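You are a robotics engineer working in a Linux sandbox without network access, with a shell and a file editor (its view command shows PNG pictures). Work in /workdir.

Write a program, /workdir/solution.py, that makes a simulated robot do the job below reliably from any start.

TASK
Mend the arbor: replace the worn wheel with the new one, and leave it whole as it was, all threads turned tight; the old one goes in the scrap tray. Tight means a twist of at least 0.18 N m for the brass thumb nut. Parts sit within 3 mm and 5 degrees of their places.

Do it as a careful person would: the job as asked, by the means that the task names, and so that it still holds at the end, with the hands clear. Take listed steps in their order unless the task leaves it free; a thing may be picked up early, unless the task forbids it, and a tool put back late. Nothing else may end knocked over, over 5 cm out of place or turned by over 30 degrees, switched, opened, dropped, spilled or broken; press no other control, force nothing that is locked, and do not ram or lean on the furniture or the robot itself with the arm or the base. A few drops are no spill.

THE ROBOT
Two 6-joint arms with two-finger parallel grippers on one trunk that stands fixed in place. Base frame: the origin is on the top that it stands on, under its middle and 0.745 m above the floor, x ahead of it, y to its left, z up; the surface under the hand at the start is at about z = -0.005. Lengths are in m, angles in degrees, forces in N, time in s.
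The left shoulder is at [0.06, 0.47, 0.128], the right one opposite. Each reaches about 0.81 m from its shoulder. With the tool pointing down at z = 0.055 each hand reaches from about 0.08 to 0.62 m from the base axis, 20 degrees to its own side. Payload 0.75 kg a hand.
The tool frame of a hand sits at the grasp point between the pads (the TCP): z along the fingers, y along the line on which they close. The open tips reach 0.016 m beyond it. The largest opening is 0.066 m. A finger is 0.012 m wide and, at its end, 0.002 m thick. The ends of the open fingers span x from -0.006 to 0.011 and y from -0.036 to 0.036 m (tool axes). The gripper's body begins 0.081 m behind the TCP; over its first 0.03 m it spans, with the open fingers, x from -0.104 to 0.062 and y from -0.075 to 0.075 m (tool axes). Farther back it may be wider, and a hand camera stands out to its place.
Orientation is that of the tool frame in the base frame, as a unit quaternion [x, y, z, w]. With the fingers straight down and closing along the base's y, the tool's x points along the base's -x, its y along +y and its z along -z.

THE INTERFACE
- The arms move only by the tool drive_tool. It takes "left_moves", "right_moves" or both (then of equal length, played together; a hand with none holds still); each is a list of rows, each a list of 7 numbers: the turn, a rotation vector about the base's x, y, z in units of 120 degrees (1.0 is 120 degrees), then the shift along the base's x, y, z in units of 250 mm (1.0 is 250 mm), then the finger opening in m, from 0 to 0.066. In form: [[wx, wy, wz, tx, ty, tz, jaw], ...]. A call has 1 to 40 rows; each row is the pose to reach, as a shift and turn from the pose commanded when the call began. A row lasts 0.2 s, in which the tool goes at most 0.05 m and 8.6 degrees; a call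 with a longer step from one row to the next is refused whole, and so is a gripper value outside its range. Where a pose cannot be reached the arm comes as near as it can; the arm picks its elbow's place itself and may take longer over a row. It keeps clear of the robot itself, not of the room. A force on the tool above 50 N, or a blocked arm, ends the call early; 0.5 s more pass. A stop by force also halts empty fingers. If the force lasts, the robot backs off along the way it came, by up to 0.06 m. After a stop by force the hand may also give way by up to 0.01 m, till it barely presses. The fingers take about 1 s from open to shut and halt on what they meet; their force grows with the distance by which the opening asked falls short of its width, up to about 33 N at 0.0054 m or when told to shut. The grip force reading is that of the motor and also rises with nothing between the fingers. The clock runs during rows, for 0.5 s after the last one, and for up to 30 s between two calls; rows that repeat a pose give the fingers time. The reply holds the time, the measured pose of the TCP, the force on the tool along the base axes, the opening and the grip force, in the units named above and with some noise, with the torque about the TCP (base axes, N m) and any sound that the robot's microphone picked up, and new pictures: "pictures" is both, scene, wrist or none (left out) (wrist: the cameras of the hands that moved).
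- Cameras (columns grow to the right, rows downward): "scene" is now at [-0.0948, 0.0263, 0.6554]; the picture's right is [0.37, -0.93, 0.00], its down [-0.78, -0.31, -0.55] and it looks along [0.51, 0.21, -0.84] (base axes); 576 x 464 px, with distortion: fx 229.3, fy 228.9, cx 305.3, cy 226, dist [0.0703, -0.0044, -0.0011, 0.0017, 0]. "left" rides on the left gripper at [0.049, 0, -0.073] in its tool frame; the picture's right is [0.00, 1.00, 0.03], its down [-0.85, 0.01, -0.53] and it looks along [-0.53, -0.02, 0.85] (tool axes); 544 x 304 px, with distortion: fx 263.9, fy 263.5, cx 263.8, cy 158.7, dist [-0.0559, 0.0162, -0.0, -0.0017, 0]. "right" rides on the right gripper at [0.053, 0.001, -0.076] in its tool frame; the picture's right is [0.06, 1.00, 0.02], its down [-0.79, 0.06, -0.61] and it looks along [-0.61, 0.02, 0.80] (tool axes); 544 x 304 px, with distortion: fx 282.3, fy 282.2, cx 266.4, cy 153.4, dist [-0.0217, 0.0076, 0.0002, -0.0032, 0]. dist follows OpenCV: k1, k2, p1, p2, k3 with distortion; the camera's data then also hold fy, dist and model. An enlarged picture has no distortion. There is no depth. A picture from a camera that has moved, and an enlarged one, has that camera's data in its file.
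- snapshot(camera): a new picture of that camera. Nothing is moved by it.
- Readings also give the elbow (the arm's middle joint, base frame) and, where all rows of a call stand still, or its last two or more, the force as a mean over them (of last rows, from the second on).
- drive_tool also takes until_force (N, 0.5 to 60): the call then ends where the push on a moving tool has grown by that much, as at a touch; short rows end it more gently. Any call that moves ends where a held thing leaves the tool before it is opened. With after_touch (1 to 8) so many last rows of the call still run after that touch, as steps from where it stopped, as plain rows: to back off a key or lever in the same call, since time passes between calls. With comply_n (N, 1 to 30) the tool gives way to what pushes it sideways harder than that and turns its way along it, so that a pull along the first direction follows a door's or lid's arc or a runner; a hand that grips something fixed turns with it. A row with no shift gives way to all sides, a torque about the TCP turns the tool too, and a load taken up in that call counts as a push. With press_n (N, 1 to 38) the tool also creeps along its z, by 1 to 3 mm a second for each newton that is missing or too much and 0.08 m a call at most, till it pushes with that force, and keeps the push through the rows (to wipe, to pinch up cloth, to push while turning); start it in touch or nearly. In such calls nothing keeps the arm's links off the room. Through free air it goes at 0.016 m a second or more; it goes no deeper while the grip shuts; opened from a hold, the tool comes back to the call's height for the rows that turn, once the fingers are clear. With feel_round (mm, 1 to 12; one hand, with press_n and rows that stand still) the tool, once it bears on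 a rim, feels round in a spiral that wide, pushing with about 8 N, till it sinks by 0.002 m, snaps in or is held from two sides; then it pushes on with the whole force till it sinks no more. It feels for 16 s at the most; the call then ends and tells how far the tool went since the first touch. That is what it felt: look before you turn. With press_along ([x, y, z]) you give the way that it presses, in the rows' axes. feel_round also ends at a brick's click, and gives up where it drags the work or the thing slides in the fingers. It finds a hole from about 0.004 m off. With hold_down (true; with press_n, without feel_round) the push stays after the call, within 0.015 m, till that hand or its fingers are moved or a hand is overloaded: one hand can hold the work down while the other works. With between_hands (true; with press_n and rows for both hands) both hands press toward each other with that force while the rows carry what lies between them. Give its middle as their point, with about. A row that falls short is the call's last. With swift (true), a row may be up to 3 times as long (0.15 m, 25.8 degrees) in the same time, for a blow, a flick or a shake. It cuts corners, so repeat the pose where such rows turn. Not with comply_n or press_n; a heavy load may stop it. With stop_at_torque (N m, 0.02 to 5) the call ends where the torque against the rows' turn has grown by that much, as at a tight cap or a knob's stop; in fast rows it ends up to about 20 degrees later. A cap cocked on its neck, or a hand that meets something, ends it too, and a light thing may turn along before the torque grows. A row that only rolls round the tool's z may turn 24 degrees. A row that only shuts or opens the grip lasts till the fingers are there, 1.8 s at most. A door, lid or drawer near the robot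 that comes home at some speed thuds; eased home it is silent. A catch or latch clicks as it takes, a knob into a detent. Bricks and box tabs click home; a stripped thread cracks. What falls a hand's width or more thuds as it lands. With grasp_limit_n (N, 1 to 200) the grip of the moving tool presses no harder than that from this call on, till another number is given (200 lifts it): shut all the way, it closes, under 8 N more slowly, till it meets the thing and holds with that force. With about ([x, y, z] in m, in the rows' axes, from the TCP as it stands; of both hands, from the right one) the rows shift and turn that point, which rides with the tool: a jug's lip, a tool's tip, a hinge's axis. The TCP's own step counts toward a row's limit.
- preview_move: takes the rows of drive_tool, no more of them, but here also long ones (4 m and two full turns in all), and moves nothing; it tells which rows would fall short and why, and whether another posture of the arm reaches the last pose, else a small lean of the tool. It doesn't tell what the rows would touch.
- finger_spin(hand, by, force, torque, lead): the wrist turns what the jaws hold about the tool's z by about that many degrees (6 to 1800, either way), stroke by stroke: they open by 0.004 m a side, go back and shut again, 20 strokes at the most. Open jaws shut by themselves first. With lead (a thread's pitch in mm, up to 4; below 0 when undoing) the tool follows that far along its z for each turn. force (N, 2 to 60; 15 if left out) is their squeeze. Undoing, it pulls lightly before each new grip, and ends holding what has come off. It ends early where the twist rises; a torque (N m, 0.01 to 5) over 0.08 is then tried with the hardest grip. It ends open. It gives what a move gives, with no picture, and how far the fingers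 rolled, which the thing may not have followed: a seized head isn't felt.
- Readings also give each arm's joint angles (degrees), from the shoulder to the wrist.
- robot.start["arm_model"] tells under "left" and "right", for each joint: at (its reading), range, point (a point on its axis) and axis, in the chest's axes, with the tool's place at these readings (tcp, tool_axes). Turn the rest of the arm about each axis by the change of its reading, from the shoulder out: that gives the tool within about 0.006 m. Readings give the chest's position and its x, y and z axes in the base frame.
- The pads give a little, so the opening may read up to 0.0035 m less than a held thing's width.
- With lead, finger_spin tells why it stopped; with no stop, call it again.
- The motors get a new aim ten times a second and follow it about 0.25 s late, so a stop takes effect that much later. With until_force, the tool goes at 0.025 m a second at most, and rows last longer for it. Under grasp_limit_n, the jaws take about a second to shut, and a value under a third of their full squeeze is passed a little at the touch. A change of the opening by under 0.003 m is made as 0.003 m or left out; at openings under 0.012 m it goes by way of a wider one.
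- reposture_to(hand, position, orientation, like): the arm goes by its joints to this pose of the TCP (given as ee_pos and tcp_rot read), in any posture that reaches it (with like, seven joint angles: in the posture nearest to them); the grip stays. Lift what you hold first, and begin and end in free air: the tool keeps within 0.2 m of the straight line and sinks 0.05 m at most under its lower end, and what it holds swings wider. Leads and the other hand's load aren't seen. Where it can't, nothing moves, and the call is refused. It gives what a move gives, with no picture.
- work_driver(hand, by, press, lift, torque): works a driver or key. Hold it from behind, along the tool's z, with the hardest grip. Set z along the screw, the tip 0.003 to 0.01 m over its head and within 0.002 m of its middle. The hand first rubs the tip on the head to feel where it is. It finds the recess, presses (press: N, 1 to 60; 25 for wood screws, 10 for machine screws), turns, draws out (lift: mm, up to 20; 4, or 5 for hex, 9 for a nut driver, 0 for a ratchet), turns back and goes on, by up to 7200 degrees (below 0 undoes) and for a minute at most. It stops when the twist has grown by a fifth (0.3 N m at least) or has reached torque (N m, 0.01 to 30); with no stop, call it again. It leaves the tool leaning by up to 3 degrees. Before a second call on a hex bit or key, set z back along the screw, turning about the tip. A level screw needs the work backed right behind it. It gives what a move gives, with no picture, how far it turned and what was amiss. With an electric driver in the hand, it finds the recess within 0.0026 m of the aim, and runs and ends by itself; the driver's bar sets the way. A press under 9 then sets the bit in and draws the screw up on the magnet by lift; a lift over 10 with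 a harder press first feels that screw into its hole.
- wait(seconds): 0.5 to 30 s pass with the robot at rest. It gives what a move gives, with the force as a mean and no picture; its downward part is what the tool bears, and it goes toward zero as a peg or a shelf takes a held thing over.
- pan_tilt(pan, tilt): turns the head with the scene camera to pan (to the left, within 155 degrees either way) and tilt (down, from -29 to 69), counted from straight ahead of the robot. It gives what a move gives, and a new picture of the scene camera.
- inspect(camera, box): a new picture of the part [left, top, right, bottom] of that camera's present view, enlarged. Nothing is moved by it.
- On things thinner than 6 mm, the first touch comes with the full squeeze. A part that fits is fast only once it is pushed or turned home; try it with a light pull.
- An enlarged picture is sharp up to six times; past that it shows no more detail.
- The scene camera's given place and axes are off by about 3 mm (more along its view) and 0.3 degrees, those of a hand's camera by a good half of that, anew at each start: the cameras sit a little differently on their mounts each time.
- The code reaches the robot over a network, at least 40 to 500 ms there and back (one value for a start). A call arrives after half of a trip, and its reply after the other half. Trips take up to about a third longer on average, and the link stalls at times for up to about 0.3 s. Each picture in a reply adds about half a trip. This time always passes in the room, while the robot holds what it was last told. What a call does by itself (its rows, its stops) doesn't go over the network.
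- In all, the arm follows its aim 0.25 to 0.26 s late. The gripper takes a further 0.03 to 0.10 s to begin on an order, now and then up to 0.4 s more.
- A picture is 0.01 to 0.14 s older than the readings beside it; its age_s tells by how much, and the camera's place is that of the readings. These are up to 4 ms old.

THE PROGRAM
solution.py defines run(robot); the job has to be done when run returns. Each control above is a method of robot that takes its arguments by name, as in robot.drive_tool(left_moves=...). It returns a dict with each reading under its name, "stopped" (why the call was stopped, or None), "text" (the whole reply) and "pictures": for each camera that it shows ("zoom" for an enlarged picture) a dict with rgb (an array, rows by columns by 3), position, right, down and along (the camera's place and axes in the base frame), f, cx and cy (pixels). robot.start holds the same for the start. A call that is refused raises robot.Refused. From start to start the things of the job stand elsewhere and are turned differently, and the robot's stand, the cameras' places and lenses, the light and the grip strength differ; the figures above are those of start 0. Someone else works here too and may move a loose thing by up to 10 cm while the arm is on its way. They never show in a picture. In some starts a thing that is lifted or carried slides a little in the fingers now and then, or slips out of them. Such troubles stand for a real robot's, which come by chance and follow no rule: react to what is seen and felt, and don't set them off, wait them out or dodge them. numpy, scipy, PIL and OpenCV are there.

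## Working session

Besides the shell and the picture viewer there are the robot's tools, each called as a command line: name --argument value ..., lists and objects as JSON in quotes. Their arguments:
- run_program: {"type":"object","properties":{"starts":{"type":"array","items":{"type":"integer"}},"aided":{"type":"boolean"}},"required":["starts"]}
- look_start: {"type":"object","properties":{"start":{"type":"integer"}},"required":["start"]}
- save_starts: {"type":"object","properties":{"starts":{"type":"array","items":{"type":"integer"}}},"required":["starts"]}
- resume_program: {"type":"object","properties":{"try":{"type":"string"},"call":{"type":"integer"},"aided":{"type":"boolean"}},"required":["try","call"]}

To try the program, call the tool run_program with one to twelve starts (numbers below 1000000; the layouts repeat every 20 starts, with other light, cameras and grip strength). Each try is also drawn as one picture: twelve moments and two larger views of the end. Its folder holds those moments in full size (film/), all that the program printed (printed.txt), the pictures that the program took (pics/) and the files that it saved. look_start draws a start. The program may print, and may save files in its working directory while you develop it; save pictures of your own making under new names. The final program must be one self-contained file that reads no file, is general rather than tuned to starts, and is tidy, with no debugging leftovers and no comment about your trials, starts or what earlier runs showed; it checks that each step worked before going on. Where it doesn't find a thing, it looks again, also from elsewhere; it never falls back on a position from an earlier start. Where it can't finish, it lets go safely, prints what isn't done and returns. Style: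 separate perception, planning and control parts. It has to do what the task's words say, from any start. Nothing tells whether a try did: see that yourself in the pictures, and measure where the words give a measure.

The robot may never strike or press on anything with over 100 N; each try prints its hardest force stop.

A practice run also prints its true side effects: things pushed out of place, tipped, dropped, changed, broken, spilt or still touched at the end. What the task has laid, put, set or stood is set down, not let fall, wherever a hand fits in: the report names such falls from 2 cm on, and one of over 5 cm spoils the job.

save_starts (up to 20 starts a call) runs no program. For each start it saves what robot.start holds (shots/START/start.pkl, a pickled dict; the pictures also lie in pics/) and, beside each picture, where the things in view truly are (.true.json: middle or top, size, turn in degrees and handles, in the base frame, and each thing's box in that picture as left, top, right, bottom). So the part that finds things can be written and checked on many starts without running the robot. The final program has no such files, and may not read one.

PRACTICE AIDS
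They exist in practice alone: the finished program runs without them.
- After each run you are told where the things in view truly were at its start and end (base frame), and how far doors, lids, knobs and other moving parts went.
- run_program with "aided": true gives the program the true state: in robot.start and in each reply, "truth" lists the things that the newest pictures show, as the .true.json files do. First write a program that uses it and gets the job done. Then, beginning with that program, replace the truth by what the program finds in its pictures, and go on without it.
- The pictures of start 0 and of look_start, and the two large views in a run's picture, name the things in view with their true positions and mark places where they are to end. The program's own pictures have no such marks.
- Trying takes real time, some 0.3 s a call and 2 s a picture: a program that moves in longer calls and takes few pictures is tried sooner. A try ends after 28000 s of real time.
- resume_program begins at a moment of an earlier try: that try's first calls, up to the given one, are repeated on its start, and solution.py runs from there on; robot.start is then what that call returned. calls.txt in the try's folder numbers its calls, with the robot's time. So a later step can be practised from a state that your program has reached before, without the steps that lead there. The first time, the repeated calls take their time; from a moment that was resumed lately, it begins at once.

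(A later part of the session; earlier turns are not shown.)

```bash
cd /workdir && ls && wc -l src/*.py && cat build.sh && cat src/10_head.py src/20_vision.py
```

```text
__pycache__
backup
build.sh
dev
mont.py
pics
runs
shots
solution.py
src
start0
   82 src/10_head.py
  226 src/20_vision.py
   97 src/30_parts.py
  193 src/35_survey.py
  204 src/40_plan.py
  194 src/50_arm.py
  413 src/60_job.py
 1409 total
#!/bin/sh
cd /workdir
if [ $# -gt 0 ]; then cat src/*.py dev/log.py "$@" > solution.py; else cat src/*.py > solution.py; fi
python3 -m py_compile solution.py
"""Replace the worn wheel of the polishing arbor.

The head camera finds the things. The left arm then calibrates itself on the arbor with its hand
camera, takes the stack apart, scraps the worn wheel and builds the stack up again.

Lengths are in m and angles in degrees. The parts' measures are nominal: all of them are
multiplied by one scale, which the calibration finds.
"""
from contextlib import suppress
from dataclasses import dataclass, field
from functools import partial

import cv2
import numpy as np
from scipy.optimize import least_squares
from scipy.spatial.transform import Rotation as Rot

MM = 0.001
UP = np.array([0.0, 0.0, 1.0])
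WIDE_OPEN = 0.066


class Trouble(Exception):
    """A step has not worked."""


class Stopped(Trouble):
    """The robot has ended a move early."""


def unit(v):
    return v / np.linalg.norm(v, axis=-1, keepdims=True)


def apart(a, b):
    """Distance of two points as seen from above."""
    return float(np.hypot(a[0] - b[0], a[1] - b[1]))


def lean(axis):
    """Angle between a direction and the vertical."""
    return float(np.degrees(np.arccos(np.clip(axis[2], -1, 1))))


def frame_of(axis):
    """Rows x, y, z of a frame whose z is the axis."""
    x = unit(np.cross([0.0, 1.0, 0.0], axis))
    return np.array([x, np.cross(axis, x), axis])


def turned(yaw):
    return Rot.from_euler("z", yaw, degrees=True)


def bearing(direction):
    return float(np.degrees(np.arctan2(direction[1], direction[0])))


def pointing_down(yaw):
    """The tool's orientation with its fingers straight down and its camera facing along yaw."""
    return turned(yaw) * Rot.from_quat([0, 1, 0, 0])


@dataclass
class Pose:
    place: np.ndarray
    turn: Rot

    def to_world(self, point):
        return self.place + self.turn.apply(point)

    def to_local(self, point):
        return self.turn.inv().apply(point - self.place)

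    def raised(self, by):
        return Pose(self.place + by * UP, self.turn)

    def bringing(self, point, place):
        """The same orientation, with a point of its frame at that place."""
        return Pose(place - self.turn.apply(point), self.turn)


# ------------------------------------------------------------------------------------------------
# Perception: pictures and outlines
# ------------------------------------------------------------------------------------------------

class View:
    """A picture with its camera; origin and axes replace the camera's given place."""

    def __init__(self, picture, origin=None, axes=None):
        self.rgb = np.asarray(picture["rgb"], np.uint8)
        if origin is None:
            origin = np.array(picture["position"], float)
            axes = Rot.from_matrix([picture[k] for k in ("right", "down", "along")]).as_matrix()
        self.origin, self.axes = origin, axes
        self.f = picture["f"]
        self.lens = np.array([[self.f, 0, picture["cx"] - 0.5],
                              [0, picture.get("fy", self.f), picture["cy"] - 0.5], [0, 0, 1]])
        self.dist = np.array(picture.get("dist", np.zeros(5)), float)
        self.size = np.array(self.rgb.shape[1::-1])
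        self.tone = cv2.GaussianBlur(16 * np.sqrt(self.rgb.astype(np.float32) + 8), (0, 0), 0.9)
        self.clear = np.ones(self.rgb.shape[:2], np.uint8)

    def project(self, points):
        local = (np.asarray(points) - self.origin) @ self.axes.T
        depth = np.maximum(local[..., 2], 1e-4)
        x, y = local[..., 0] / depth, local[..., 1] / depth
        k1, k2, p1, p2, k3 = self.dist
        r2 = np.minimum(x * x + y * y, 3)
        radial = 1 + r2 * (k1 + r2 * (k2 + r2 * k3))
        u = x * radial + 2 * p1 * x * y + p2 * (r2 + 2 * x * x)
        v = y * radial + p1 * (r2 + 2 * y * y) + 2 * p2 * x * y
        return np.stack([u, v], -1) * np.diag(self.lens)[:2] + self.lens[:2, 2]

    def ray(self, pixel):
        x, y = cv2.undistortPoints(np.array([[pixel]], float), self.lens, self.dist).ravel()
        return unit(np.array([x, y, 1]) @ self.axes)

    def at_height(self, point, z):
        """Where the line of sight through a point is at that height."""
        sight = point - self.origin
        return self.origin + sight * (z - self.origin[2]) / sight[2]

    def hide(self, corners):
        """Note that a convex thing with these corners is in front of all else."""
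        hull = cv2.convexHull(np.clip(self.project(corners), -9999, 9999).astype(np.int32))
        cv2.fillConvexPoly(self.clear, hull, 0)
        cv2.polylines(self.clear, [hull], True, 0, 7)

    def shows(self, pixels, margin=3):
        u, v = np.moveaxis(np.clip(pixels, 0, self.size - 1).astype(int), -1, 0)
        inside = np.all((pixels >= margin) & (pixels < self.size - 1 - margin), axis=-1)
        return inside & (self.clear[v, u] > 0)

    def box_round(self, point, height):
        """The part of the picture that shows so much round a point."""
        share = min(1.0, height * self.f / ((point - self.origin) @ self.axes[2]) / self.size[1])
        size = self.size * abs(share)
        corner = np.clip(self.project(point) - size / 2, 0, self.size - size)
        return [int(v) for v in (*corner, *(corner + size))]


def sample(image, pixels):
    pixels = pixels.astype(np.float32)
    return cv2.remap(image, pixels[..., 0], pixels[..., 1], cv2.INTER_LINEAR,
                     borderMode=cv2.BORDER_REPLICATE)


def circle(radius, height):
    a = np.linspace(0, 2 * np.pi, int(max(48, 5000 * radius)), endpoint=False)
    return np.c_[radius * np.cos(a), radius * np.sin(a), np.full(len(a), height)]


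class Turned:
    """A round body: its edges (radius, height) and the drums (radius, foot, top) that hide them."""

    def __init__(self, rings, drums, scale=MM):
        self.rings = np.array(rings, float).reshape(-1, 2) * scale
        self.drums = np.array(drums, float).reshape(-1, 3) * scale

    def scaled(self, scale):
        return Turned(self.rings, self.drums, scale)

    def raised(self, by):
        return Turned(self.rings + [0, by], self.drums + [0, by, by], 1)

    def __add__(self, other):
        return Turned([*self.rings, *other.rings], [*self.drums, *other.drums], 1)

    def edges(self, eye):
        """Points and tangents of the edges that can be seen from the eye."""
        points = np.vstack([circle(*ring) for ring in self.rings])
        sight = eye - points
        nearest = -(points[:, :2] * sight[:, :2]).sum(1) / (sight[:, :2] ** 2).sum(1)
        seen = np.ones(len(points), bool)
        for radius, foot, top in self.drums:
            enters = np.maximum(foot - points[:, 2], MM) / sight[:, 2]
            leaves = (top - points[:, 2]) / sight[:, 2]
            passing = points + np.clip(nearest, enters, leaves)[:, None] * sight
            seen &= (leaves <= enters) | (np.hypot(*passing[:, :2].T) >= radius)
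        return points[seen], unit(np.cross(UP, points[seen]))


class Fingers:
    """The outline of the two fingertips in the tool's frame."""

    CORNERS = MM * np.array([[-9.6, 2.6, -4], [-2.3, 0.5, 16], [7.7, 0.5, 16], [7.7, 2, 16],
                             [10.8, 8.8, 1]])
    ROOT = MM * np.array([[-24, 7, -44], [-24, 29, -44], [20, 7, -44], [20, 29, -44]])

    def __init__(self, opening):
        self.opening = opening

    def both(self, corners):
        return [(corners + [0, self.opening / 2, 0]) * [1, side, 1] for side in (1, -1)]

    def hulls(self):
        return self.both(np.vstack([self.CORNERS, self.ROOT]))

    def edges(self, eye):
        points, tangents = [], []
        for corners in self.both(self.CORNERS):
            for a, b in zip(corners, corners[1:]):
                line = np.linspace(a, b, min(32, int(np.linalg.norm(b - a) / (0.3 * MM))))[1:-1]
                points.append(line)
                tangents.append(np.tile(unit(b - a), (len(line), 1)))
        return np.vstack(points), np.vstack(tangents)


@dataclass
class Fit:
    """Where a body was found, and the share of its outline that lies on edges of the picture."""
    centre: np.ndarray
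    axis: np.ndarray = field(default_factory=UP.copy)
    support: float = 0.0


def outline(view, body, centre, axis):
    """The body's edge points (from its centre), their pixels and their normals in the picture."""
    frame = frame_of(axis)
    points, tangents = (v @ frame for v in body.edges(frame @ (view.origin - centre)))
    pixels = view.project(centre + points)
    along = unit(view.project(centre + points + 1e-4 * tangents) - pixels + 1e-9)
    seen = view.shows(pixels)
    return points[seen], pixels[seen], (along[:, ::-1] * [-1, 1])[seen]


def nearest_edges(view, pixels, normals, reach):
    """How far along each normal the picture has an edge, and a weight for it (0: none)."""
    steps = np.arange(-reach - 1, reach + 1.01, 0.5)
    profile = sample(view.tone, pixels[:, None] + steps[:, None] * normals[:, None])
    slope = np.linalg.norm(profile[:, 2:] - profile[:, :-2], axis=2)
    before, here, after, steps = slope[:, :-2], slope[:, 1:-1], slope[:, 2:], steps[2:-2]
    merit = (here > before) * (here >= after) * here / (here + 8)
    merit = merit * np.exp(-0.8 * (steps / reach) ** 2)
    best = np.arange(len(pixels)), merit.argmax(1)
    a, b, c = before[best], here[best], after[best]
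    found = (merit[best] > 0) & (b > 2)
    offsets = steps[best[1]] + 0.25 * (a - c) / np.minimum(a - 2 * b + c, -1e-6)
    return np.where(found, offsets, 0), np.where(found, b / (b + 6), 0)


def search(view, body, centre, axis, reach, depth, count=3):
    """The places where the outline matches best, within reach across the view and depth along it."""
    gx, gy = (cv2.Sobel(view.tone, cv2.CV_32F, *d) / 8 for d in ((1, 0), (0, 1)))
    xx, xy, yy = (gx * gx).sum(2), (gx * gy).sum(2), (gy * gy).sum(2)
    distance = np.linalg.norm(centre - view.origin)
    w = int(reach * view.f / distance)
    cos2, sin2 = (np.pad(cv2.GaussianBlur(g / (xx + yy + 16), (0, 0), 1.2) * view.clear, w)
                  for g in (xx - yy, 2 * xy))
    peaks, steps = [], int(depth / distance / 0.02)
    for stretch in 1 + 0.02 * np.arange(-steps, steps + 1):
        arm = (centre - view.origin) * stretch
        _, pixels, normals = outline(view, body, view.origin + arm, axis)
        match = np.zeros((2 * w + 1, 2 * w + 1), np.float32)
        for (u, v), (a, b) in zip(np.round(pixels).astype(int), normals.astype(np.float32)):
            window = np.s_[v:v + 2 * w + 1, u:u + 2 * w + 1]
            match += (a * a - b * b) * cos2[window] + 2 * a * b * sin2[window]
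        for _ in range(2):
            _, score, _, shift = cv2.minMaxLoc(match / max(len(pixels), 1))
            cv2.circle(match, shift, 4, 0, -1)
            ray = view.ray(view.project(centre) + shift - w)
            peaks.append((score, view.origin + ray * (arm @ view.axes[2]) / (ray @ view.axes[2])))
    return [place for _, place in sorted(peaks, key=lambda peak: -peak[0])[:count]]


def refine(view, body, centre, axis, tilt, reaches):
    """Pull the outline onto the picture's edges; tilt is how far the axis may be off."""
    expected, give = axis, np.radians(tilt)
    for reach in reaches:
        points, pixels, normals = outline(view, body, centre, axis)
        if len(points) < 20:
            return Fit(centre, axis)
        offsets, strength = nearest_edges(view, pixels, normals, reach)
        across = frame_of(axis)[:2]
        motions = [*np.eye(3), *(np.cross(a, points) for a in across)]
        slopes = np.array([((view.project(centre + points + 1e-5 * m) - pixels) * normals).sum(1)
                           for m in motions]).T / 1e-5
        stiffness = np.array([1e4, 1e4, 1e4, 25 / give ** 2, 25 / give ** 2])
        rest = np.r_[0, 0, 0, across @ np.cross(axis, expected)]
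        weights = strength
        for power in (1, 1, 2, 2, 2, 2):
            step = np.linalg.solve(slopes.T @ (slopes * weights[:, None]) + np.diag(stiffness),
                                   slopes.T @ (weights * offsets) + stiffness * rest)
            misses = slopes @ step - offsets
            weights = strength / (1 + (misses / (0.3 * reach)) ** 2) ** power
        centre, axis = centre + step[:3], Rot.from_rotvec(step[3:] @ across).apply(axis)
    return Fit(centre, axis, support(view, body, centre, axis))


def support(view, body, centre, axis):
    """The share of the outline that has an edge of the same direction under it."""
    _, pixels, normals = outline(view, body, centre, axis)
    if len(pixels) < 20:
        return 0.0
    offsets, strength = nearest_edges(view, pixels, normals, 2)
    at = (pixels + offsets[:, None] * normals)[:, None]
    across, along = (np.linalg.norm(sample(view.tone, at + d[:, None])
                                    - sample(view.tone, at - d[:, None]), axis=2)[:, 0]
                     for d in (normals, normals[:, ::-1] * [-1, 1]))
    return float(np.mean((strength > 0) & (abs(offsets) < 1.5) & (across > 2.5 * along)))


def locate(view, body, centre, axis=UP, reach=0.01, depth=0.005, tilt=1.0):
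    """The best fit of a body near where it is expected."""
    return max((refine(view, body, place, axis, tilt, reaches)
                for place in search(view, body, centre, axis, reach, depth)
                for reaches in ((3, 2, 2), (6, 4, 3, 2, 2))), key=lambda fit: fit.support)
```

```bash
cd /workdir && cat src/30_parts.py src/35_survey.py
```

```text
# ------------------------------------------------------------------------------------------------
# Perception: the parts of the arbor
# ------------------------------------------------------------------------------------------------

LIGHT, RED, YELLOW = range(3)


def tints(rgb):
    """How light, how red and how yellow colours are."""
    r, g, b = np.moveaxis(np.log(rgb.astype(np.float32) + 8), -1, 0)
    return np.stack([(r + g + b) / 3, r - g, g - b], -1)


@dataclass(frozen=True)
class Part:
    """A part of the stack. Its place is the middle of the rim by which it is held."""
    name: str
    radius: float
    top: float          # over its place
    foot: float         # under its place
    seat: float         # its place on the arbor
    grip: tuple         # its place in the tool's frame when it is held well
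    colour: tuple       # its tints from near by
    mark: tuple         # the tint that sets it off from the bench, and from how much to how much
    body: Turned
    underside: Turned = None        # its body when it is upside down, if that differs

    @property
    def opening(self):
        """Of the fingers that are to go round it."""
        return min(2 * self.radius + 0.02, WIDE_OPEN)

    def rests_at(self, axis):
        """How high its place is over what it lies on, with its axis that way."""
        return max(self.foot * axis[2], -self.top * axis[2]) + self.radius * np.hypot(*axis[:2])


WHEEL = dict(radius=28 * MM, top=9 * MM, foot=9 * MM, grip=(2 * MM, 0, 11.5 * MM),
             body=Turned([(27.8, 8.6), (28, -8), (5.6, 8.5)], [(28, -9, 9)]))
NEW = Part("new wheel", seat=-27 * MM, colour=(3.9, 1.1, -0.1), mark=(RED, 0.3, 1.2), **WHEEL)
WORN = Part("worn wheel", seat=-27 * MM, colour=(3.6, 0.1, 0), mark=(LIGHT, -0.2, -1.2), **WHEEL)
FELT = Part("felt wheel", seat=-9 * MM, colour=(4.9, 0.1, 0.1), mark=(LIGHT, -0.4, 0.5), **WHEEL)
FLANGE = Part("flange", radius=18 * MM, top=4.5 * MM, foot=4.5 * MM, seat=4.5 * MM,
              grip=(2 * MM, 0, 12 * MM), colour=(4.1, 0.1, 0), mark=(YELLOW, 0.5, 0),
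              body=Turned([(17.5, 4.5), (18, 3.4), (6.1, 4.5), (5.3, 3.7)], [(18, -4.5, 4.5)]))
NUT = Part("thumb nut", radius=16 * MM, top=5.5 * MM, foot=10.5 * MM, seat=19.5 * MM,
           grip=(2.5 * MM, 0, 9.5 * MM), colour=(4.1, 0.3, 1), mark=(YELLOW, 0, 0.8),
           body=Turned([(15.5, 5.5), (16.05, -5.3), (6.2, 5.5)], [(16.1, -5.5, 5.5)]),
           underside=Turned([(15.5, 5.5), (16.05, -5.3), (9.1, 5.6), (8.7, 10.5), (6, 10.5)],
                            [(16.1, -5.5, 5.5), (9, 5.5, 10.5)]))
PARTS = NEW, WORN, FELT, FLANGE, NUT

# Heights over the top of the felt wheel, which is the arbor's place.
BENCH, SHAFT_END, NUT_OFF = -93 * MM, 27.5 * MM, 30 * MM
STACK = Turned([(27.8, -0.4), (28, -16.5), (27.95, -33.9)],
               [(28, -36, 0), (18, 0, 9), (16.3, 13, 29)])
STAND = Turned([], [(50, -93, -87), (22, -87, -36), (5, -36, 27.5)])
SHAFT = Turned([], [(5, -70, 0)])
SHAFT_FACE = Turned([(4.15, 0)], [])
NOTHING = Turned([], [])

SEEN = 0.62             # the support from which a part counts as seen
EVERY_WAY = [UP] + [Rot.from_euler("yz", (tilt, yaw), degrees=True).apply(UP)
                    for tilt, step in ((20, 60), (45, 40), (88, 20)) for yaw in range(0, 360, step)]


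def recognise(view, part, scale, expected, hidden_by=NOTHING, **doubts):
    """How a part lies that is expected about so; the axis comes out of its top."""
    facing = expected.axis * np.sign(expected.axis @ (view.origin - expected.centre))
    fit = locate(view, (part.body + hidden_by).scaled(scale), expected.centre, facing, **doubts)
    if not part.underside:
        return Fit(fit.centre, fit.axis * np.sign(fit.axis @ expected.axis), fit.support)
    reverse = locate(view, part.underside.scaled(scale), expected.centre, facing, **doubts)
    reverse.axis = -reverse.axis
    return reverse if reverse.support > fit.support else fit


def has_colour_of(part, view, fit):
    """Whether the face that was found is more like that part's than like another of its size."""
    face = fit.centre + part.top * fit.axis * np.sign(fit.axis @ (view.origin - fit.centre))
    pixels = view.project(face + circle(0.7 * part.radius, 0) @ frame_of(fit.axis))
    colour = np.median(tints(sample(view.rgb, pixels[None])[0]), axis=0)
    alike = [other for other in PARTS if abs(other.radius - part.radius) < 5 * MM]
    return min(alike, key=lambda other: np.linalg.norm(colour - other.colour)) is part


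def discover(view, part, scale, place, reach):
    """A part within reach of a place, however it may lie."""
    fits = [recognise(view, part, scale, Fit(place, axis), reach=reach, depth=0.02, tilt=15)
            for axis in EVERY_WAY if axis @ unit(view.origin - place) > 0.15]
    fits = [fit for fit in fits if fit.support > SEEN and abs(fit.centre[2] - place[2]) < 0.025
            and has_colour_of(part, view, fit)]
    if not fits:
        raise Trouble(f"the {part.name} is not there")
    return max(fits, key=lambda fit: fit.support + 0.04 * (abs(fit.axis[2]) > 0.997))


# ------------------------------------------------------------------------------------------------
# Perception: the bench as the head camera shows it
# ------------------------------------------------------------------------------------------------

CELL = 3 * MM
GRID = np.dstack(np.meshgrid(np.arange(-0.09, 0.66, CELL), np.arange(-0.57, 0.57, CELL),
                             indexing="ij"))


def ramp(value, none, full):
    return np.clip((value - none) / (full - none), 0, 1)


def disc(radius):
    size = 2 * round(radius / CELL) + 1
    return cv2.getStructuringElement(cv2.MORPH_ELLIPSE, (size, size))


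def square(side, yaw):
    steps = np.arange(-0.111, 0.112, CELL)
    points = np.dstack(np.meshgrid(steps, steps, indexing="ij"))
    return abs(points @ turned(yaw).as_matrix()[:2, :2]).max(axis=2) < side / 2


def share(cells, shape):
    """The mean of the cells under a shape that is laid on each of them."""
    return cv2.filter2D(cells.astype(np.float32), -1, np.float32(shape / shape.sum()))


def cell_of(points):
    index = np.round((np.asarray(points)[..., :2] - GRID[0, 0]) / CELL).astype(int)
    return tuple(np.moveaxis(np.clip(index, 0, np.array(GRID.shape[:2]) - 1), -1, 0))


def distances(point):
    return np.linalg.norm(GRID - point[:2], axis=2)


def room(free):
    """Each cell's distance from the nearest one that is not free."""
    return cv2.distanceTransform(free.astype(np.uint8), cv2.DIST_L2, 5) * CELL


@dataclass
class Tray:
    """The scrap tray; its place is on the bench under its middle."""
    place: np.ndarray
    yaw: float
    SIDE, HEIGHT, FLOOR = 0.11, 0.026, 3.5 * MM

    def rim(self):
        """Points along the top of its walls."""
        wall = [(self.SIDE / 2, self.SIDE * t, self.HEIGHT) for t in np.arange(-0.5, 0.5, 0.1)]
        return self.place + np.vstack([turned(self.yaw + 90 * k).apply(wall) for k in range(4)])


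class Overview:
    """A picture of the whole bench, read cell by cell; level is the height of the bench top."""

    def __init__(self, view, level):
        self.view = view
        self.cells = np.dstack([GRID, np.full(GRID.shape[:2], level)])
        self.tints = tints(cv2.GaussianBlur(view.rgb, (0, 0), 0.6))
        middle = distances([0.15, 0]) < 0.22
        self.tints -= np.median(self.tint(0)[middle], axis=0)
        self.bare = self._bare()

    def tint(self, height, radius=0.0, spread=160):
        """The tint of an arc round each cell, facing the camera, less that of the bench."""
        toward = self.view.origin - self.cells
        facing = np.arctan2(toward[..., 1], toward[..., 0])
        samples = []
        for turn in np.radians(np.linspace(-spread, spread, 9 if radius else 1)):
            out = np.dstack([np.cos(facing + turn), np.sin(facing + turn), 0 * facing])
            pixels = self.view.project(self.cells + radius * out + height * UP)
            samples.append(sample(self.tints, pixels))
        return np.mean(samples, axis=0)

    def _bare(self):
        """The cells that show the bench itself: its colour, with soft shadows at most."""
        flat = self.tint(0)
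        smooth = cv2.GaussianBlur(flat, (0, 0), 1.2)
        rough = np.linalg.norm(smooth - cv2.GaussianBlur(flat, (0, 0), 2.4), axis=2)
        bare = ((rough < 0.03) & (abs(smooth[..., RED]) < 0.1) & (abs(smooth[..., YELLOW]) < 0.15)
                & (smooth[..., LIGHT] > -0.8) & self.view.shows(self.view.project(self.cells)))
        bare = cv2.medianBlur(bare.astype(np.uint8), 3)
        bare = cv2.morphologyEx(bare, cv2.MORPH_OPEN, disc(6 * MM))
        patches = cv2.connectedComponents(bare, connectivity=4)[1]
        return np.isin(patches, np.unique(patches[room(bare) > 0.05]))

    def best(self, score, count):
        """The cells where a score peaks, the best first."""
        places, score = [], score.copy()
        while len(places) < count and score.max() > 0.05:
            places.append(self.cells[np.unravel_index(score.argmax(), score.shape)])
            score[distances(places[-1]) < 0.04] = 0
        return places

    def covered_by(self, place, radius, height):
        """The cells that an upright round thing stands on or hides."""
        eye, covered = self.view.origin, np.zeros(GRID.shape[:2], bool)
        above = eye[2] - self.cells[0, 0, 2]
        for stretch in above / (above - np.linspace(0, height, 6)):
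            covered |= distances(eye + stretch * (place - eye)) < radius * stretch
        return covered

    def in_the_open(self, radius):
        """Whether there is bare bench round each cell, as there is not round a printed picture."""
        return ramp(share(self.bare, disc(radius + 0.04)), 0, 0.2)

    def arbor_score(self):
        """A brass nut on a light wheel on a dark one, over a bluish plate."""
        nut, felt = self.tint(0.119, 0.010), self.tint(0.092, 0.024, 90)
        worn, plate = self.tint(0.066, 0.028, 45), self.tint(0.005, 0.027, 70)
        return ((0.2 + ramp(nut[..., YELLOW] - felt[..., YELLOW], 0, 0.6))
                * ramp(felt[..., LIGHT] - worn[..., LIGHT], 0.3, 2.0)
                * ramp(felt[..., LIGHT], -0.5, 0.1) * ramp(plate[..., RED], 0.05, -0.2)
                * self.in_the_open(0.05))

    def part_score(self, part):
        tint, none, full = part.mark
        colour = ramp(self.tint(part.foot + part.top, 0.7 * part.radius)[..., tint], none, full)
        return colour * share(~self.bare, disc(part.radius)) * self.in_the_open(part.radius)

    def tray(self):
        """The yellow square on the bench, or None."""
        yellow = ramp(self.tint(0.7 * Tray.HEIGHT)[..., YELLOW], 0.12, 0.28) * ~self.bare
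        evidence = cv2.GaussianBlur(yellow - 0.3 * self.bare, (0, 0), 2)
        best, found, weight = 0.45, None, self.in_the_open(0.08)
        for yaw in range(0, 90, 5):
            score = share(evidence, square(Tray.SIDE + 0.01, yaw)) * weight
            if score.max() > best:
                best, found = score.max(), Tray(self.best(score, 1)[0], yaw)
        return found


class Head:
    """Finds things with the head camera; each guess by colour is checked in an enlarged view."""

    DIRECTIONS = (15, 58), (40, 52), (-20, 58)

    def __init__(self, robot):
        self.robot, self.direction, self.wide = robot, None, None
        self.shift, self.level = np.zeros(3), -0.005

    def _placed(self, picture):
        view = View(picture)
        view.origin = view.origin + self.shift
        return view

    def overview(self, direction=DIRECTIONS[0]):
        if direction == self.direction:
            reply = self.robot.snapshot(camera="scene")
        else:
            reply = self.robot.pan_tilt(pan=direction[0], tilt=direction[1])
        self.direction, self.wide = direction, self._placed(reply["pictures"]["scene"])
        return Overview(self.wide, self.level)

    def look(self, point, height):
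        reply = self.robot.inspect(camera="scene", box=self.wide.box_round(point, height))
        return self._placed(reply["pictures"]["zoom"])

    def find_arbor(self):
        """The arbor's place and the scale of its parts."""
        for overview in map(self.overview, self.DIRECTIONS):
            for foot in overview.best(overview.arbor_score(), 3):
                view = self.look(foot - BENCH * UP, 0.15)
                fit = locate(view, STACK, foot - BENCH * UP, reach=0.018, depth=0.08, tilt=0.1)
                if fit.support > 0.65:
                    sight = fit.centre - view.origin
                    scale = (self.level - view.origin[2]) / (sight[2] + BENCH)
                    return view.origin + scale * sight, scale
        raise Trouble("the arbor is not to be seen")

    def find_tray(self):
        for overview in map(self.overview, self.DIRECTIONS):
            tray = overview.tray()
            if tray:
                return tray
        raise Trouble("the scrap tray is not to be seen")

    def find_part(self, part, scale, likely=1.0):
        """The place of a part that lies on the bench; likely weighs the cells."""
        for overview in map(self.overview, self.DIRECTIONS):
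            for cell in overview.best(overview.part_score(part) * likely, 4):
                place = cell + part.foot * scale * UP
                view = self.look(place, 0.15)
                fit = locate(view, part.body.scaled(scale), place, reach=0.025, depth=0, tilt=0.1)
                if fit.support > 0.65:
                    return view.at_height(fit.centre, place[2])
        raise Trouble(f"the {part.name} is not to be seen")
```

```bash
cd /workdir && cat src/40_plan.py src/50_arm.py
```

```text
# ------------------------------------------------------------------------------------------------
# Planning
# ------------------------------------------------------------------------------------------------

JOINTS = [0, 1, 3, 4, 5, 6]         # those of the seven readings that can move
MOST_LEAN = 38                      # of the tool, with its tips on the bench and its body off it
TO_CAMERA = np.array([0.48, 0, -0.88])      # from a held part, in the tool's frame
# Where a thing is in the tool's frame while it is looked at, and while it is looked for.
NEAR, FAR = (-0.012, 0, 0.048), (-0.05, 0, 0.15)
TRUNK = np.array([[0, 0, 1, 0.055]])        # the robot's own, as a post: x, y, top and radius


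class Chain:
    """The arm's kinematics; offsets and shift take its readings to where it truly is."""

    def __init__(self, start, side):
        model, chest = start["arm_model"][side], np.array(start["chest position"])
        self.home = np.array(model["at"])[JOINTS]
        self.limits = np.array(model["range"])[JOINTS].T
        self.points = np.array(model["point"])[JOINTS] + chest
        self.axes = unit(np.array(model["axis"])[JOINTS])
        self.tool = Pose(model["tcp"] + chest, Rot.from_matrix(np.transpose(model["tool_axes"])))
        self.shoulder = self.points[1]
        self.offsets, self.shift = np.zeros(6), np.zeros(3)

    def _walk(self, joints):
        angles = np.radians(joints + self.offsets - self.home)
        turn, shift, axes, points = np.eye(3), self.shift, [], []
        for own, axis, point in zip(Rot.from_rotvec(self.axes * angles[:, None]).as_matrix(),
                                    self.axes, self.points):
            axes.append(turn @ axis)
            points.append(turn @ point + shift)
            shift, turn = shift + turn @ (point - own @ point), turn @ own
        pose = Pose(turn @ self.tool.place + shift, Rot.from_matrix(turn) * self.tool.turn)
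        return pose, np.array(axes), np.array(points)

    def pose(self, joints):
        return self._walk(joints)[0]

    def solve(self, goal, joints):
        """The joint readings near the given ones that reach the goal, or None."""
        for _ in range(40):
            pose, axes, points = self._walk(joints)
            error = np.r_[goal.place - pose.place, (goal.turn * pose.turn.inv()).as_rotvec()]
            if abs(error).max() < 2e-5:
                inside = (joints > self.limits[0] + 1) & (joints < self.limits[1] - 1)
                return joints if inside.all() else None
            slopes = np.radians(np.c_[np.cross(axes, pose.place - points), axes].T)
            step = np.linalg.solve(slopes.T @ slopes + 1e-9 * np.eye(6), slopes.T @ error)
            joints = joints + step * min(1, 20 / abs(step).max())
        return None


def line(begin, end, step):
    """Poses along a straight way, at most step and six degrees apart."""
    shift, turn = end.place - begin.place, (end.turn * begin.turn.inv()).as_rotvec()
    count = int(max(np.linalg.norm(shift) / step, np.degrees(np.linalg.norm(turn)) / 6)) + 1
    return [Pose(begin.place + t * shift, Rot.from_rotvec(t * turn) * begin.turn)
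            for t in np.arange(1, count + 1) / count]


def swing(shoulder, begin, end):
    """Poses along a way that bends round the shoulder and keeps the wrist within its range."""
    def polar(pose):
        out = pose.place - shoulder
        roll = turned(-bearing(out)) * pose.turn * pointing_down(0).inv()
        return np.r_[np.hypot(*out[:2]), 0, out[2], bearing(out), roll.as_rotvec(degrees=True)]

    a, b = polar(begin), polar(end)
    length = np.hypot(np.linalg.norm((b - a)[:3]), np.radians(b[3] - a[3]) * max(a[0], b[0]))
    count = int(max(length / 0.03, np.linalg.norm((b - a)[4:] + (b[3] - a[3]) * UP) / 6)) + 1
    return [Pose(shoulder + turned(p[3]).apply(p[:3]),
                 turned(p[3]) * Rot.from_rotvec(p[4:], degrees=True) * pointing_down(0))
            for p in np.linspace(a, b, count + 1)[1:]]


def hand_at(place, yaw, point, axis=-UP):
    """The tool's pose that brings a point of its frame to a place, and an axis of it upright."""
    turn = pointing_down(yaw)
    righting = Rot.align_vectors([UP], [turn.apply(axis)])[0].as_rotvec(degrees=True)
    righting /= max(1, np.linalg.norm(righting) / MOST_LEAN)
    return Pose(place, Rot.from_rotvec(righting, degrees=True) * turn).bringing(point, place)


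def gripping(pose, part, fit, scale):
    """The pose of that orientation in which a part is held, the tips just off what it lies on."""
    pose = pose.bringing(part.grip, fit.centre)
    tips = pose.to_world(Fingers.CORNERS[1:3])[:, 2].min()
    return pose.raised(max(0, fit.centre[2] - part.rests_at(fit.axis) * scale - tips))


def resting(pose, part, hold, spot, scale):
    """The pose of that orientation in which a part that is held so rests on a spot."""
    return pose.bringing(hold.centre, spot + part.rests_at(pose.turn.apply(hold.axis)) * scale * UP)


def obstacles(arbor, scale, parts, tray):
    """The trunk, the stand, the parts and the tray's rim as upright posts."""
    posts = [(arbor + top * UP, radius) for radius, _, top in STAND.scaled(scale).drums]
    posts += [(fit.centre + part.top * UP, part.radius * scale) for part, fit in parts.items()]
    posts += [(point, 4 * MM) for point in tray.rim()]
    return np.vstack([TRUNK, *((*top, radius) for top, radius in posts)])


class Planner:
    """Chooses free places on the bench, and poses in which the hand keeps off other things."""

    # The gripper's body and one of its fingers, as discs (x, y, z, radius) in the tool's frame.
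    BODY = MM * np.array([[0, 49, -81, 38], [0, -49, -81, 38], [50, 0, -70, 25], [-40, 0, -81, 32],
                          [-78, 0, -81, 28], [-78, 0, -115, 28], [0, 0, -160, 50]])
    FINGER = MM * np.array([[3, 0, 16, 4], [1, 2, 0, 8], [-2, 12, -44, 18]])

    def __init__(self, arm, overview, arbor, low_things):
        self.arm, self.arbor = arm, arbor
        unknown = ~overview.bare & ~overview.covered_by(arbor, 0.06, 0.11)
        for place, radius in low_things:
            unknown &= ~overview.covered_by(place, radius + 0.015, 0.025)
        _, blobs, sizes, _ = cv2.connectedComponentsWithStats(unknown.astype(np.uint8))
        large = np.hypot(sizes[:, cv2.CC_STAT_WIDTH], sizes[:, cv2.CC_STAT_HEIGHT]) * CELL > 0.09
        tall = unknown & large[blobs]
        self.headroom = room(~tall) - room(tall)

    def gaps(self, pose, part, posts):
        """How far each disc of the hand is from the nearest post."""
        finger = self.FINGER + [0, part.opening / 2, 0, 0]
        discs = np.vstack([self.BODY, finger, finger * [1, -1, 1, 1]])
        centres, radii = pose.to_world(discs[:, :3]), discs[:, 3:]
        beside = np.linalg.norm(centres[:, None, :2] - posts[:, :2], axis=2) - radii - posts[:, 3]
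        over = centres[:, 2:] - radii * np.hypot(*pose.turn.apply(UP)[:2]) - posts[:, 2]
        return np.maximum(beside, over).min(axis=1)

    def clearance(self, pose):
        """How far the gripper's body is from tall things."""
        return (self.headroom[cell_of(pose.to_world(self.BODY[:, :3]))] - self.BODY[:, 3]).min()

    def reaches(self, pose, part):
        """Whether the arm gets there from above, past the trunk and with elbow and wrist bent."""
        chain, joints = self.arm.chain, self.arm.joints
        ends = [end.raised(max(0, self.arbor[2] + 0.08 - end.place[2]))
                for end in (self.arm.pose, pose)]
        for step in *swing(chain.shoulder, *ends), pose:
            joints = chain.solve(step, joints)
            if (joints is None or min(joints[[2, 4]]) < 22 or abs(joints[5]) > 165
                    or self.gaps(step, part, TRUNK).min() < -0.008):
                return False
        return True

    def choose(self, poses, part, posts, fault=lambda pose: 0):
        """The pose that, with its approach, is best clear of things and easiest on the wrist."""
        options = []
        for pose in poses:
            heading = bearing(pose.turn.apply([-1, 0, 0]))
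            roll = (heading - bearing(pose.place - self.arm.chain.shoulder) + 180) % 360 - 180
            both = pose, pose.bringing(NEAR, pose.to_world(part.grip))
            gaps = np.min([self.gaps(each, part, posts) for each in both], axis=0)
            clearance = min(0.04, *map(self.clearance, both))
            if gaps.min() > 2 * MM:
                cost = 60 * np.exp(-gaps / 0.005).sum() - clearance / MM + 0.08 * abs(roll)
                options.append((cost + fault(pose), both))
        for _, both in sorted(options, key=lambda option: option[0]):
            if all(self.reaches(each, part) for each in both):
                return both[0]
        raise Trouble(f"the hand cannot get at a place for the {part.name}")

    def lookout(self, part, fit, posts):
        """A pose high over a part, from which its face is seen and the arbor does not hide it."""
        def fault(pose):
            sight = pose.turn.apply(TO_CAMERA)
            hidden = max(0, 0.07 - apart(fit.centre + 0.08 * sight, self.arbor))
            return hidden / MM - 100 * abs(fit.axis @ sight)

        return self.choose([hand_at(fit.centre, yaw, FAR) for yaw in range(0, 360, 20)],
                           part, posts, fault)

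    def grasp(self, part, fit, posts):
        """A pose with the fingers across the part's rim and the camera facing it."""
        def fault(pose):
            axis = pose.turn.inv().apply(fit.axis)
            askew, edge_on = max(0, abs(axis[1]) - 0.08), abs(axis @ TO_CAMERA) < 0.3
            return 4 * lean(-axis) + 1000 * askew + 200 * edge_on

        return self.choose([hand_at(fit.centre, bearing(fit.axis) + yaw, part.grip, (slope, 0, -1))
                            for yaw in range(0, 360, 10) for slope in (0, -0.35, 0.35, -0.8, 0.8)],
                           part, posts, fault)

    def release(self, part, hold, place, posts):
        """A pose that lays the held part there as flat as can be."""
        return self.choose([hand_at(place, yaw, hold.centre, hold.axis)
                            for yaw in range(0, 360, 10)], part, posts)

    def parking(self, radius, overview, taken):
        """A free place on the bench, off its rear edge, within easy reach and near the arbor."""
        reach, from_arbor = distances(self.arm.chain.shoulder), distances(self.arbor)
        spare = np.min([room(overview.bare) - radius - 0.03, self.headroom - 0.1,
                        from_arbor - 0.115, reach - 0.22, 0.51 - reach,
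                        distances(TRUNK[0]) - 0.19, GRID[..., 0] + 0.04,
                        *(distances(place) - radius - 0.065 for place in taken)], axis=0)
        merit = np.minimum(spare, 0) - 0.05 * from_arbor
        cell = np.unravel_index(merit.argmax(), merit.shape)
        if spare[cell] < -0.025:
            raise Trouble("there is no free place on the bench")
        return overview.cells[cell]


# ------------------------------------------------------------------------------------------------
# Control: the arm
# ------------------------------------------------------------------------------------------------

class Arm:
    """Moves one arm in true coordinates, and leads each joint by its sag and friction."""

    SAG = np.array([0, -0.95, -0.62, 0, 0, 0])
    FRICTION = np.array([0.22, 0.58, 0.40, 0.16, 0.08, 0.2])
    HELD_UP = 5.5                           # N, well over what the joints' friction reads

    def __init__(self, robot, side):
        self.robot, self.side = robot, side
        self.as_read, self.chain = Chain(robot.start, side), Chain(robot.start, side)
        self.lead = self.SAG.copy()         # the command less the reading
        self.jaw = WIDE_OPEN
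        self._take(robot.start)

    def _take(self, reply):
        """Keep a reply's readings; the tool's place is read more finely than the joints are."""
        joints = np.array(reply[self.side + "_joint angles"])[JOINTS]
        pose = Pose(np.array(reply[self.side + "_ee_pos"]), self.as_read.pose(joints).turn)
        finer = self.as_read.solve(pose, joints)
        self.joints = joints if finer is None else finer
        self.width = reply[self.side + "_width"]
        self.force = np.array(reply[self.side + "_contact_force"])
        self.twist = reply[self.side + "_torque"][2]

    @property
    def pose(self):
        return self.chain.pose(self.joints)

    @property
    def yaw(self):
        return bearing(self.pose.turn.apply([-1, 0, 0]))

    def _drive(self, commands, **options):
        """Send joint commands as rows, and keep track of how far the command leads."""
        begin = self.as_read.pose(self.joints + self.lead)
        rows = []
        for pose in map(self.as_read.pose, commands):
            turn = (pose.turn * begin.turn.inv()).as_rotvec(degrees=True)
            rows.append(np.r_[turn / 120, (pose.place - begin.place) / 0.25, self.jaw].tolist())
        try:
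            reply = self.robot.drive_tool(**{self.side + "_moves": rows}, **options)
        except self.robot.Refused as refusal:
            raise Trouble(f"a move was refused ({refusal})") from refusal
        self._take(reply)
        if reply["stopped"] or "out of reach" in reply["text"]:
            self.lead = self.SAG.copy()
            raise Stopped(reply["stopped"] or "the arm has fallen short of a pose")
        self.lead = commands[-1] - self.joints

    def follow(self, poses, free=True):
        """Go through the poses, one a row. Not free: the tool may touch something."""
        commands, command, reached, joints = [], self.joints + self.lead, self.joints, self.joints
        for pose in poses:
            joints = self.chain.solve(pose, joints)
            if joints is None:
                raise Trouble("a place is out of the arm's reach")
            moves = abs(joints - reached) > 0.05
            led = joints + self.SAG + np.sign(joints - reached) * self.FRICTION
            command, reached = np.where(moves, led, command), np.where(moves, joints, reached)
            commands.append(command)
        for first in range(0, len(commands), 28):
            self._drive(commands[first:first + 28])
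        if free:
            self.lead = np.clip(self.lead, self.SAG - self.FRICTION, self.SAG + self.FRICTION)

    def move(self, goal, step=0.02, free=True):
        self.follow(line(self.pose, goal, step), free)

    def travel(self, goal, height):
        """Go up to that height, across, and down to the goal."""
        above = goal.raised(max(0, height - goal.place[2]))
        if self.pose.place[2] < height - 5 * MM:
            self.move(self.pose.raised(height - self.pose.place[2]))
        self.follow(swing(self.chain.shoulder, self.pose, above))
        if goal.place[2] < height:
            self.move(goal)

    def withdraw(self):
        """Draw the hand up toward its shoulder and aside, out of the head camera's way."""
        shoulder = self.chain.shoulder
        for angle in bearing(self.pose.place - shoulder), -30 * np.sign(shoulder[1]):
            rest = Pose(shoulder + turned(angle).apply([0.23, 0, 0.19]), pointing_down(angle))
            self.follow(swing(shoulder, self.pose, rest))

    def settle(self, goal, within=0.8 * MM, tries=8):
        """Correct the pose till it is that near to the goal."""
        for _ in range(tries):
            place = self.pose.place
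            if apart(place, goal.place) < within and abs(place[2] - goal.place[2]) < 1.2 * MM:
                return
            if np.linalg.norm(self.force) > 16:
                raise Trouble("the hand has met something")
            self.move(goal, step=0.004)

    def relax(self):
        """Stop pushing: put the command where the arm stays at rest without friction's help."""
        self._drive([self.joints + self.SAG])

    def lower(self, goal):
        """Go down to the goal in small steps; tells whether the hand is held up on the way."""
        step = 2.5 * MM
        for height in np.arange(self.pose.place[2] - goal.place[2] - step, -4 * step, -step):
            self.move(goal.raised(height), step=3 * MM, free=False)
            if self.force[2] > self.HELD_UP:
                self.relax()
                return True
            if self.pose.place[2] < goal.place[2]:
                break
        return False

    def set_jaw(self, opening, **options):
        self.jaw = min(opening, WIDE_OPEN)
        self._drive([self.joints + self.lead] * 2, **options)

    def roll(self, to, step, rise=0.0, **options):
        """Turn the last joint to that reading, while the others only raise the hand."""
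        self.relax()
        begin = self.joints + self.lead
        end = self.chain.solve(self.pose.raised(rise), self.joints) + self.lead
        end[5] = to
        commands = np.linspace(begin, end, int(abs(to - begin[5]) / step) + 2)[1:]
        for some in np.array_split(commands, int(abs(to - begin[5]) / 165) + 1):
            self._drive(some, **options)

    def wind(self, by):
        """Turn the last joint's command on a little, and hold it."""
        self._drive([self.joints + self.lead + [0, 0, 0, 0, 0, by]] * 3)


class HandEye:
    """An arm's own camera, and the calibration of the arm by it."""

    def __init__(self, arm):
        self.arm = arm
        self.picture = arm.robot.start["pictures"][arm.side]
        given, pose = View(self.picture), arm.as_read.pose(arm.as_read.home)
        self.origin, self.axes = pose.to_local(given.origin), pose.turn.inv().apply(given.axes)
        self.sightings = []

    def _placed(self, picture, pose):
        return View(picture, pose.to_world(self.origin), pose.turn.apply(self.axes))

    def _enlarged(self, point, height, pose):
        box = self._placed(self.picture, pose).box_round(point, height)
        reply = self.arm.robot.inspect(camera=self.arm.side, box=box)
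        return self._placed(reply["pictures"]["zoom"], pose)

    def look(self, point, height):
        """An enlarged view of so much round a point."""
        pose = self.arm.pose
        view = self._enlarged(point, height, pose)
        for hull in Fingers(self.arm.width).hulls():
            view.hide(pose.to_world(hull))
        return view

    def register(self):
        """Correct the camera's place on the hand by where it sees the fingertips."""
        tool = Pose(np.zeros(3), Rot.identity())
        view = self._enlarged(np.array([0, 0, 0.012]), 0.062, tool)
        fit = locate(view, Fingers(self.arm.width), np.zeros(3), reach=0.008, depth=0.012, tilt=0.1)
        if fit.support > 0.7:
            self.origin = self.origin - fit.centre
        return fit.support > 0.7

    def add_sighting(self, fit, scale):
        """Note how the landmark, an upright thing that stays put, was seen."""
        pose = self.arm.pose
        self.sightings.append((self.arm.joints, (pose.to_local(fit.centre) - self.origin) / scale,
                               pose.turn.inv().apply(fit.axis)))

    def calibrate(self, rough_place, rough_scale):
        """Fit the arm's errors to all sightings; returns the landmark's place and scale."""
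        chain = self.arm.chain

        def adopt(x):
            chain.offsets, chain.shift = x[:6] * [1.5, 1, 1, 3, 3, 3], x[6:9] * 5 * MM
            return rough_place + x[9:12] * [3, 3, 6] * MM, rough_scale * (1 + 0.02 * x[12])

        def misfit(x):
            place, scale = adopt(x)
            errors = [x]
            for joints, sight, axis in self.sightings:
                pose = chain.pose(joints)
                miss = pose.to_world(self.origin + scale * sight) - place
                errors += [miss / (0.3 * MM), np.degrees(pose.turn.apply(axis)[:2]) / 0.2]
            return np.concatenate(errors)

        return adopt(least_squares(misfit, np.zeros(13), loss="soft_l1", f_scale=2, max_nfev=25).x)
```

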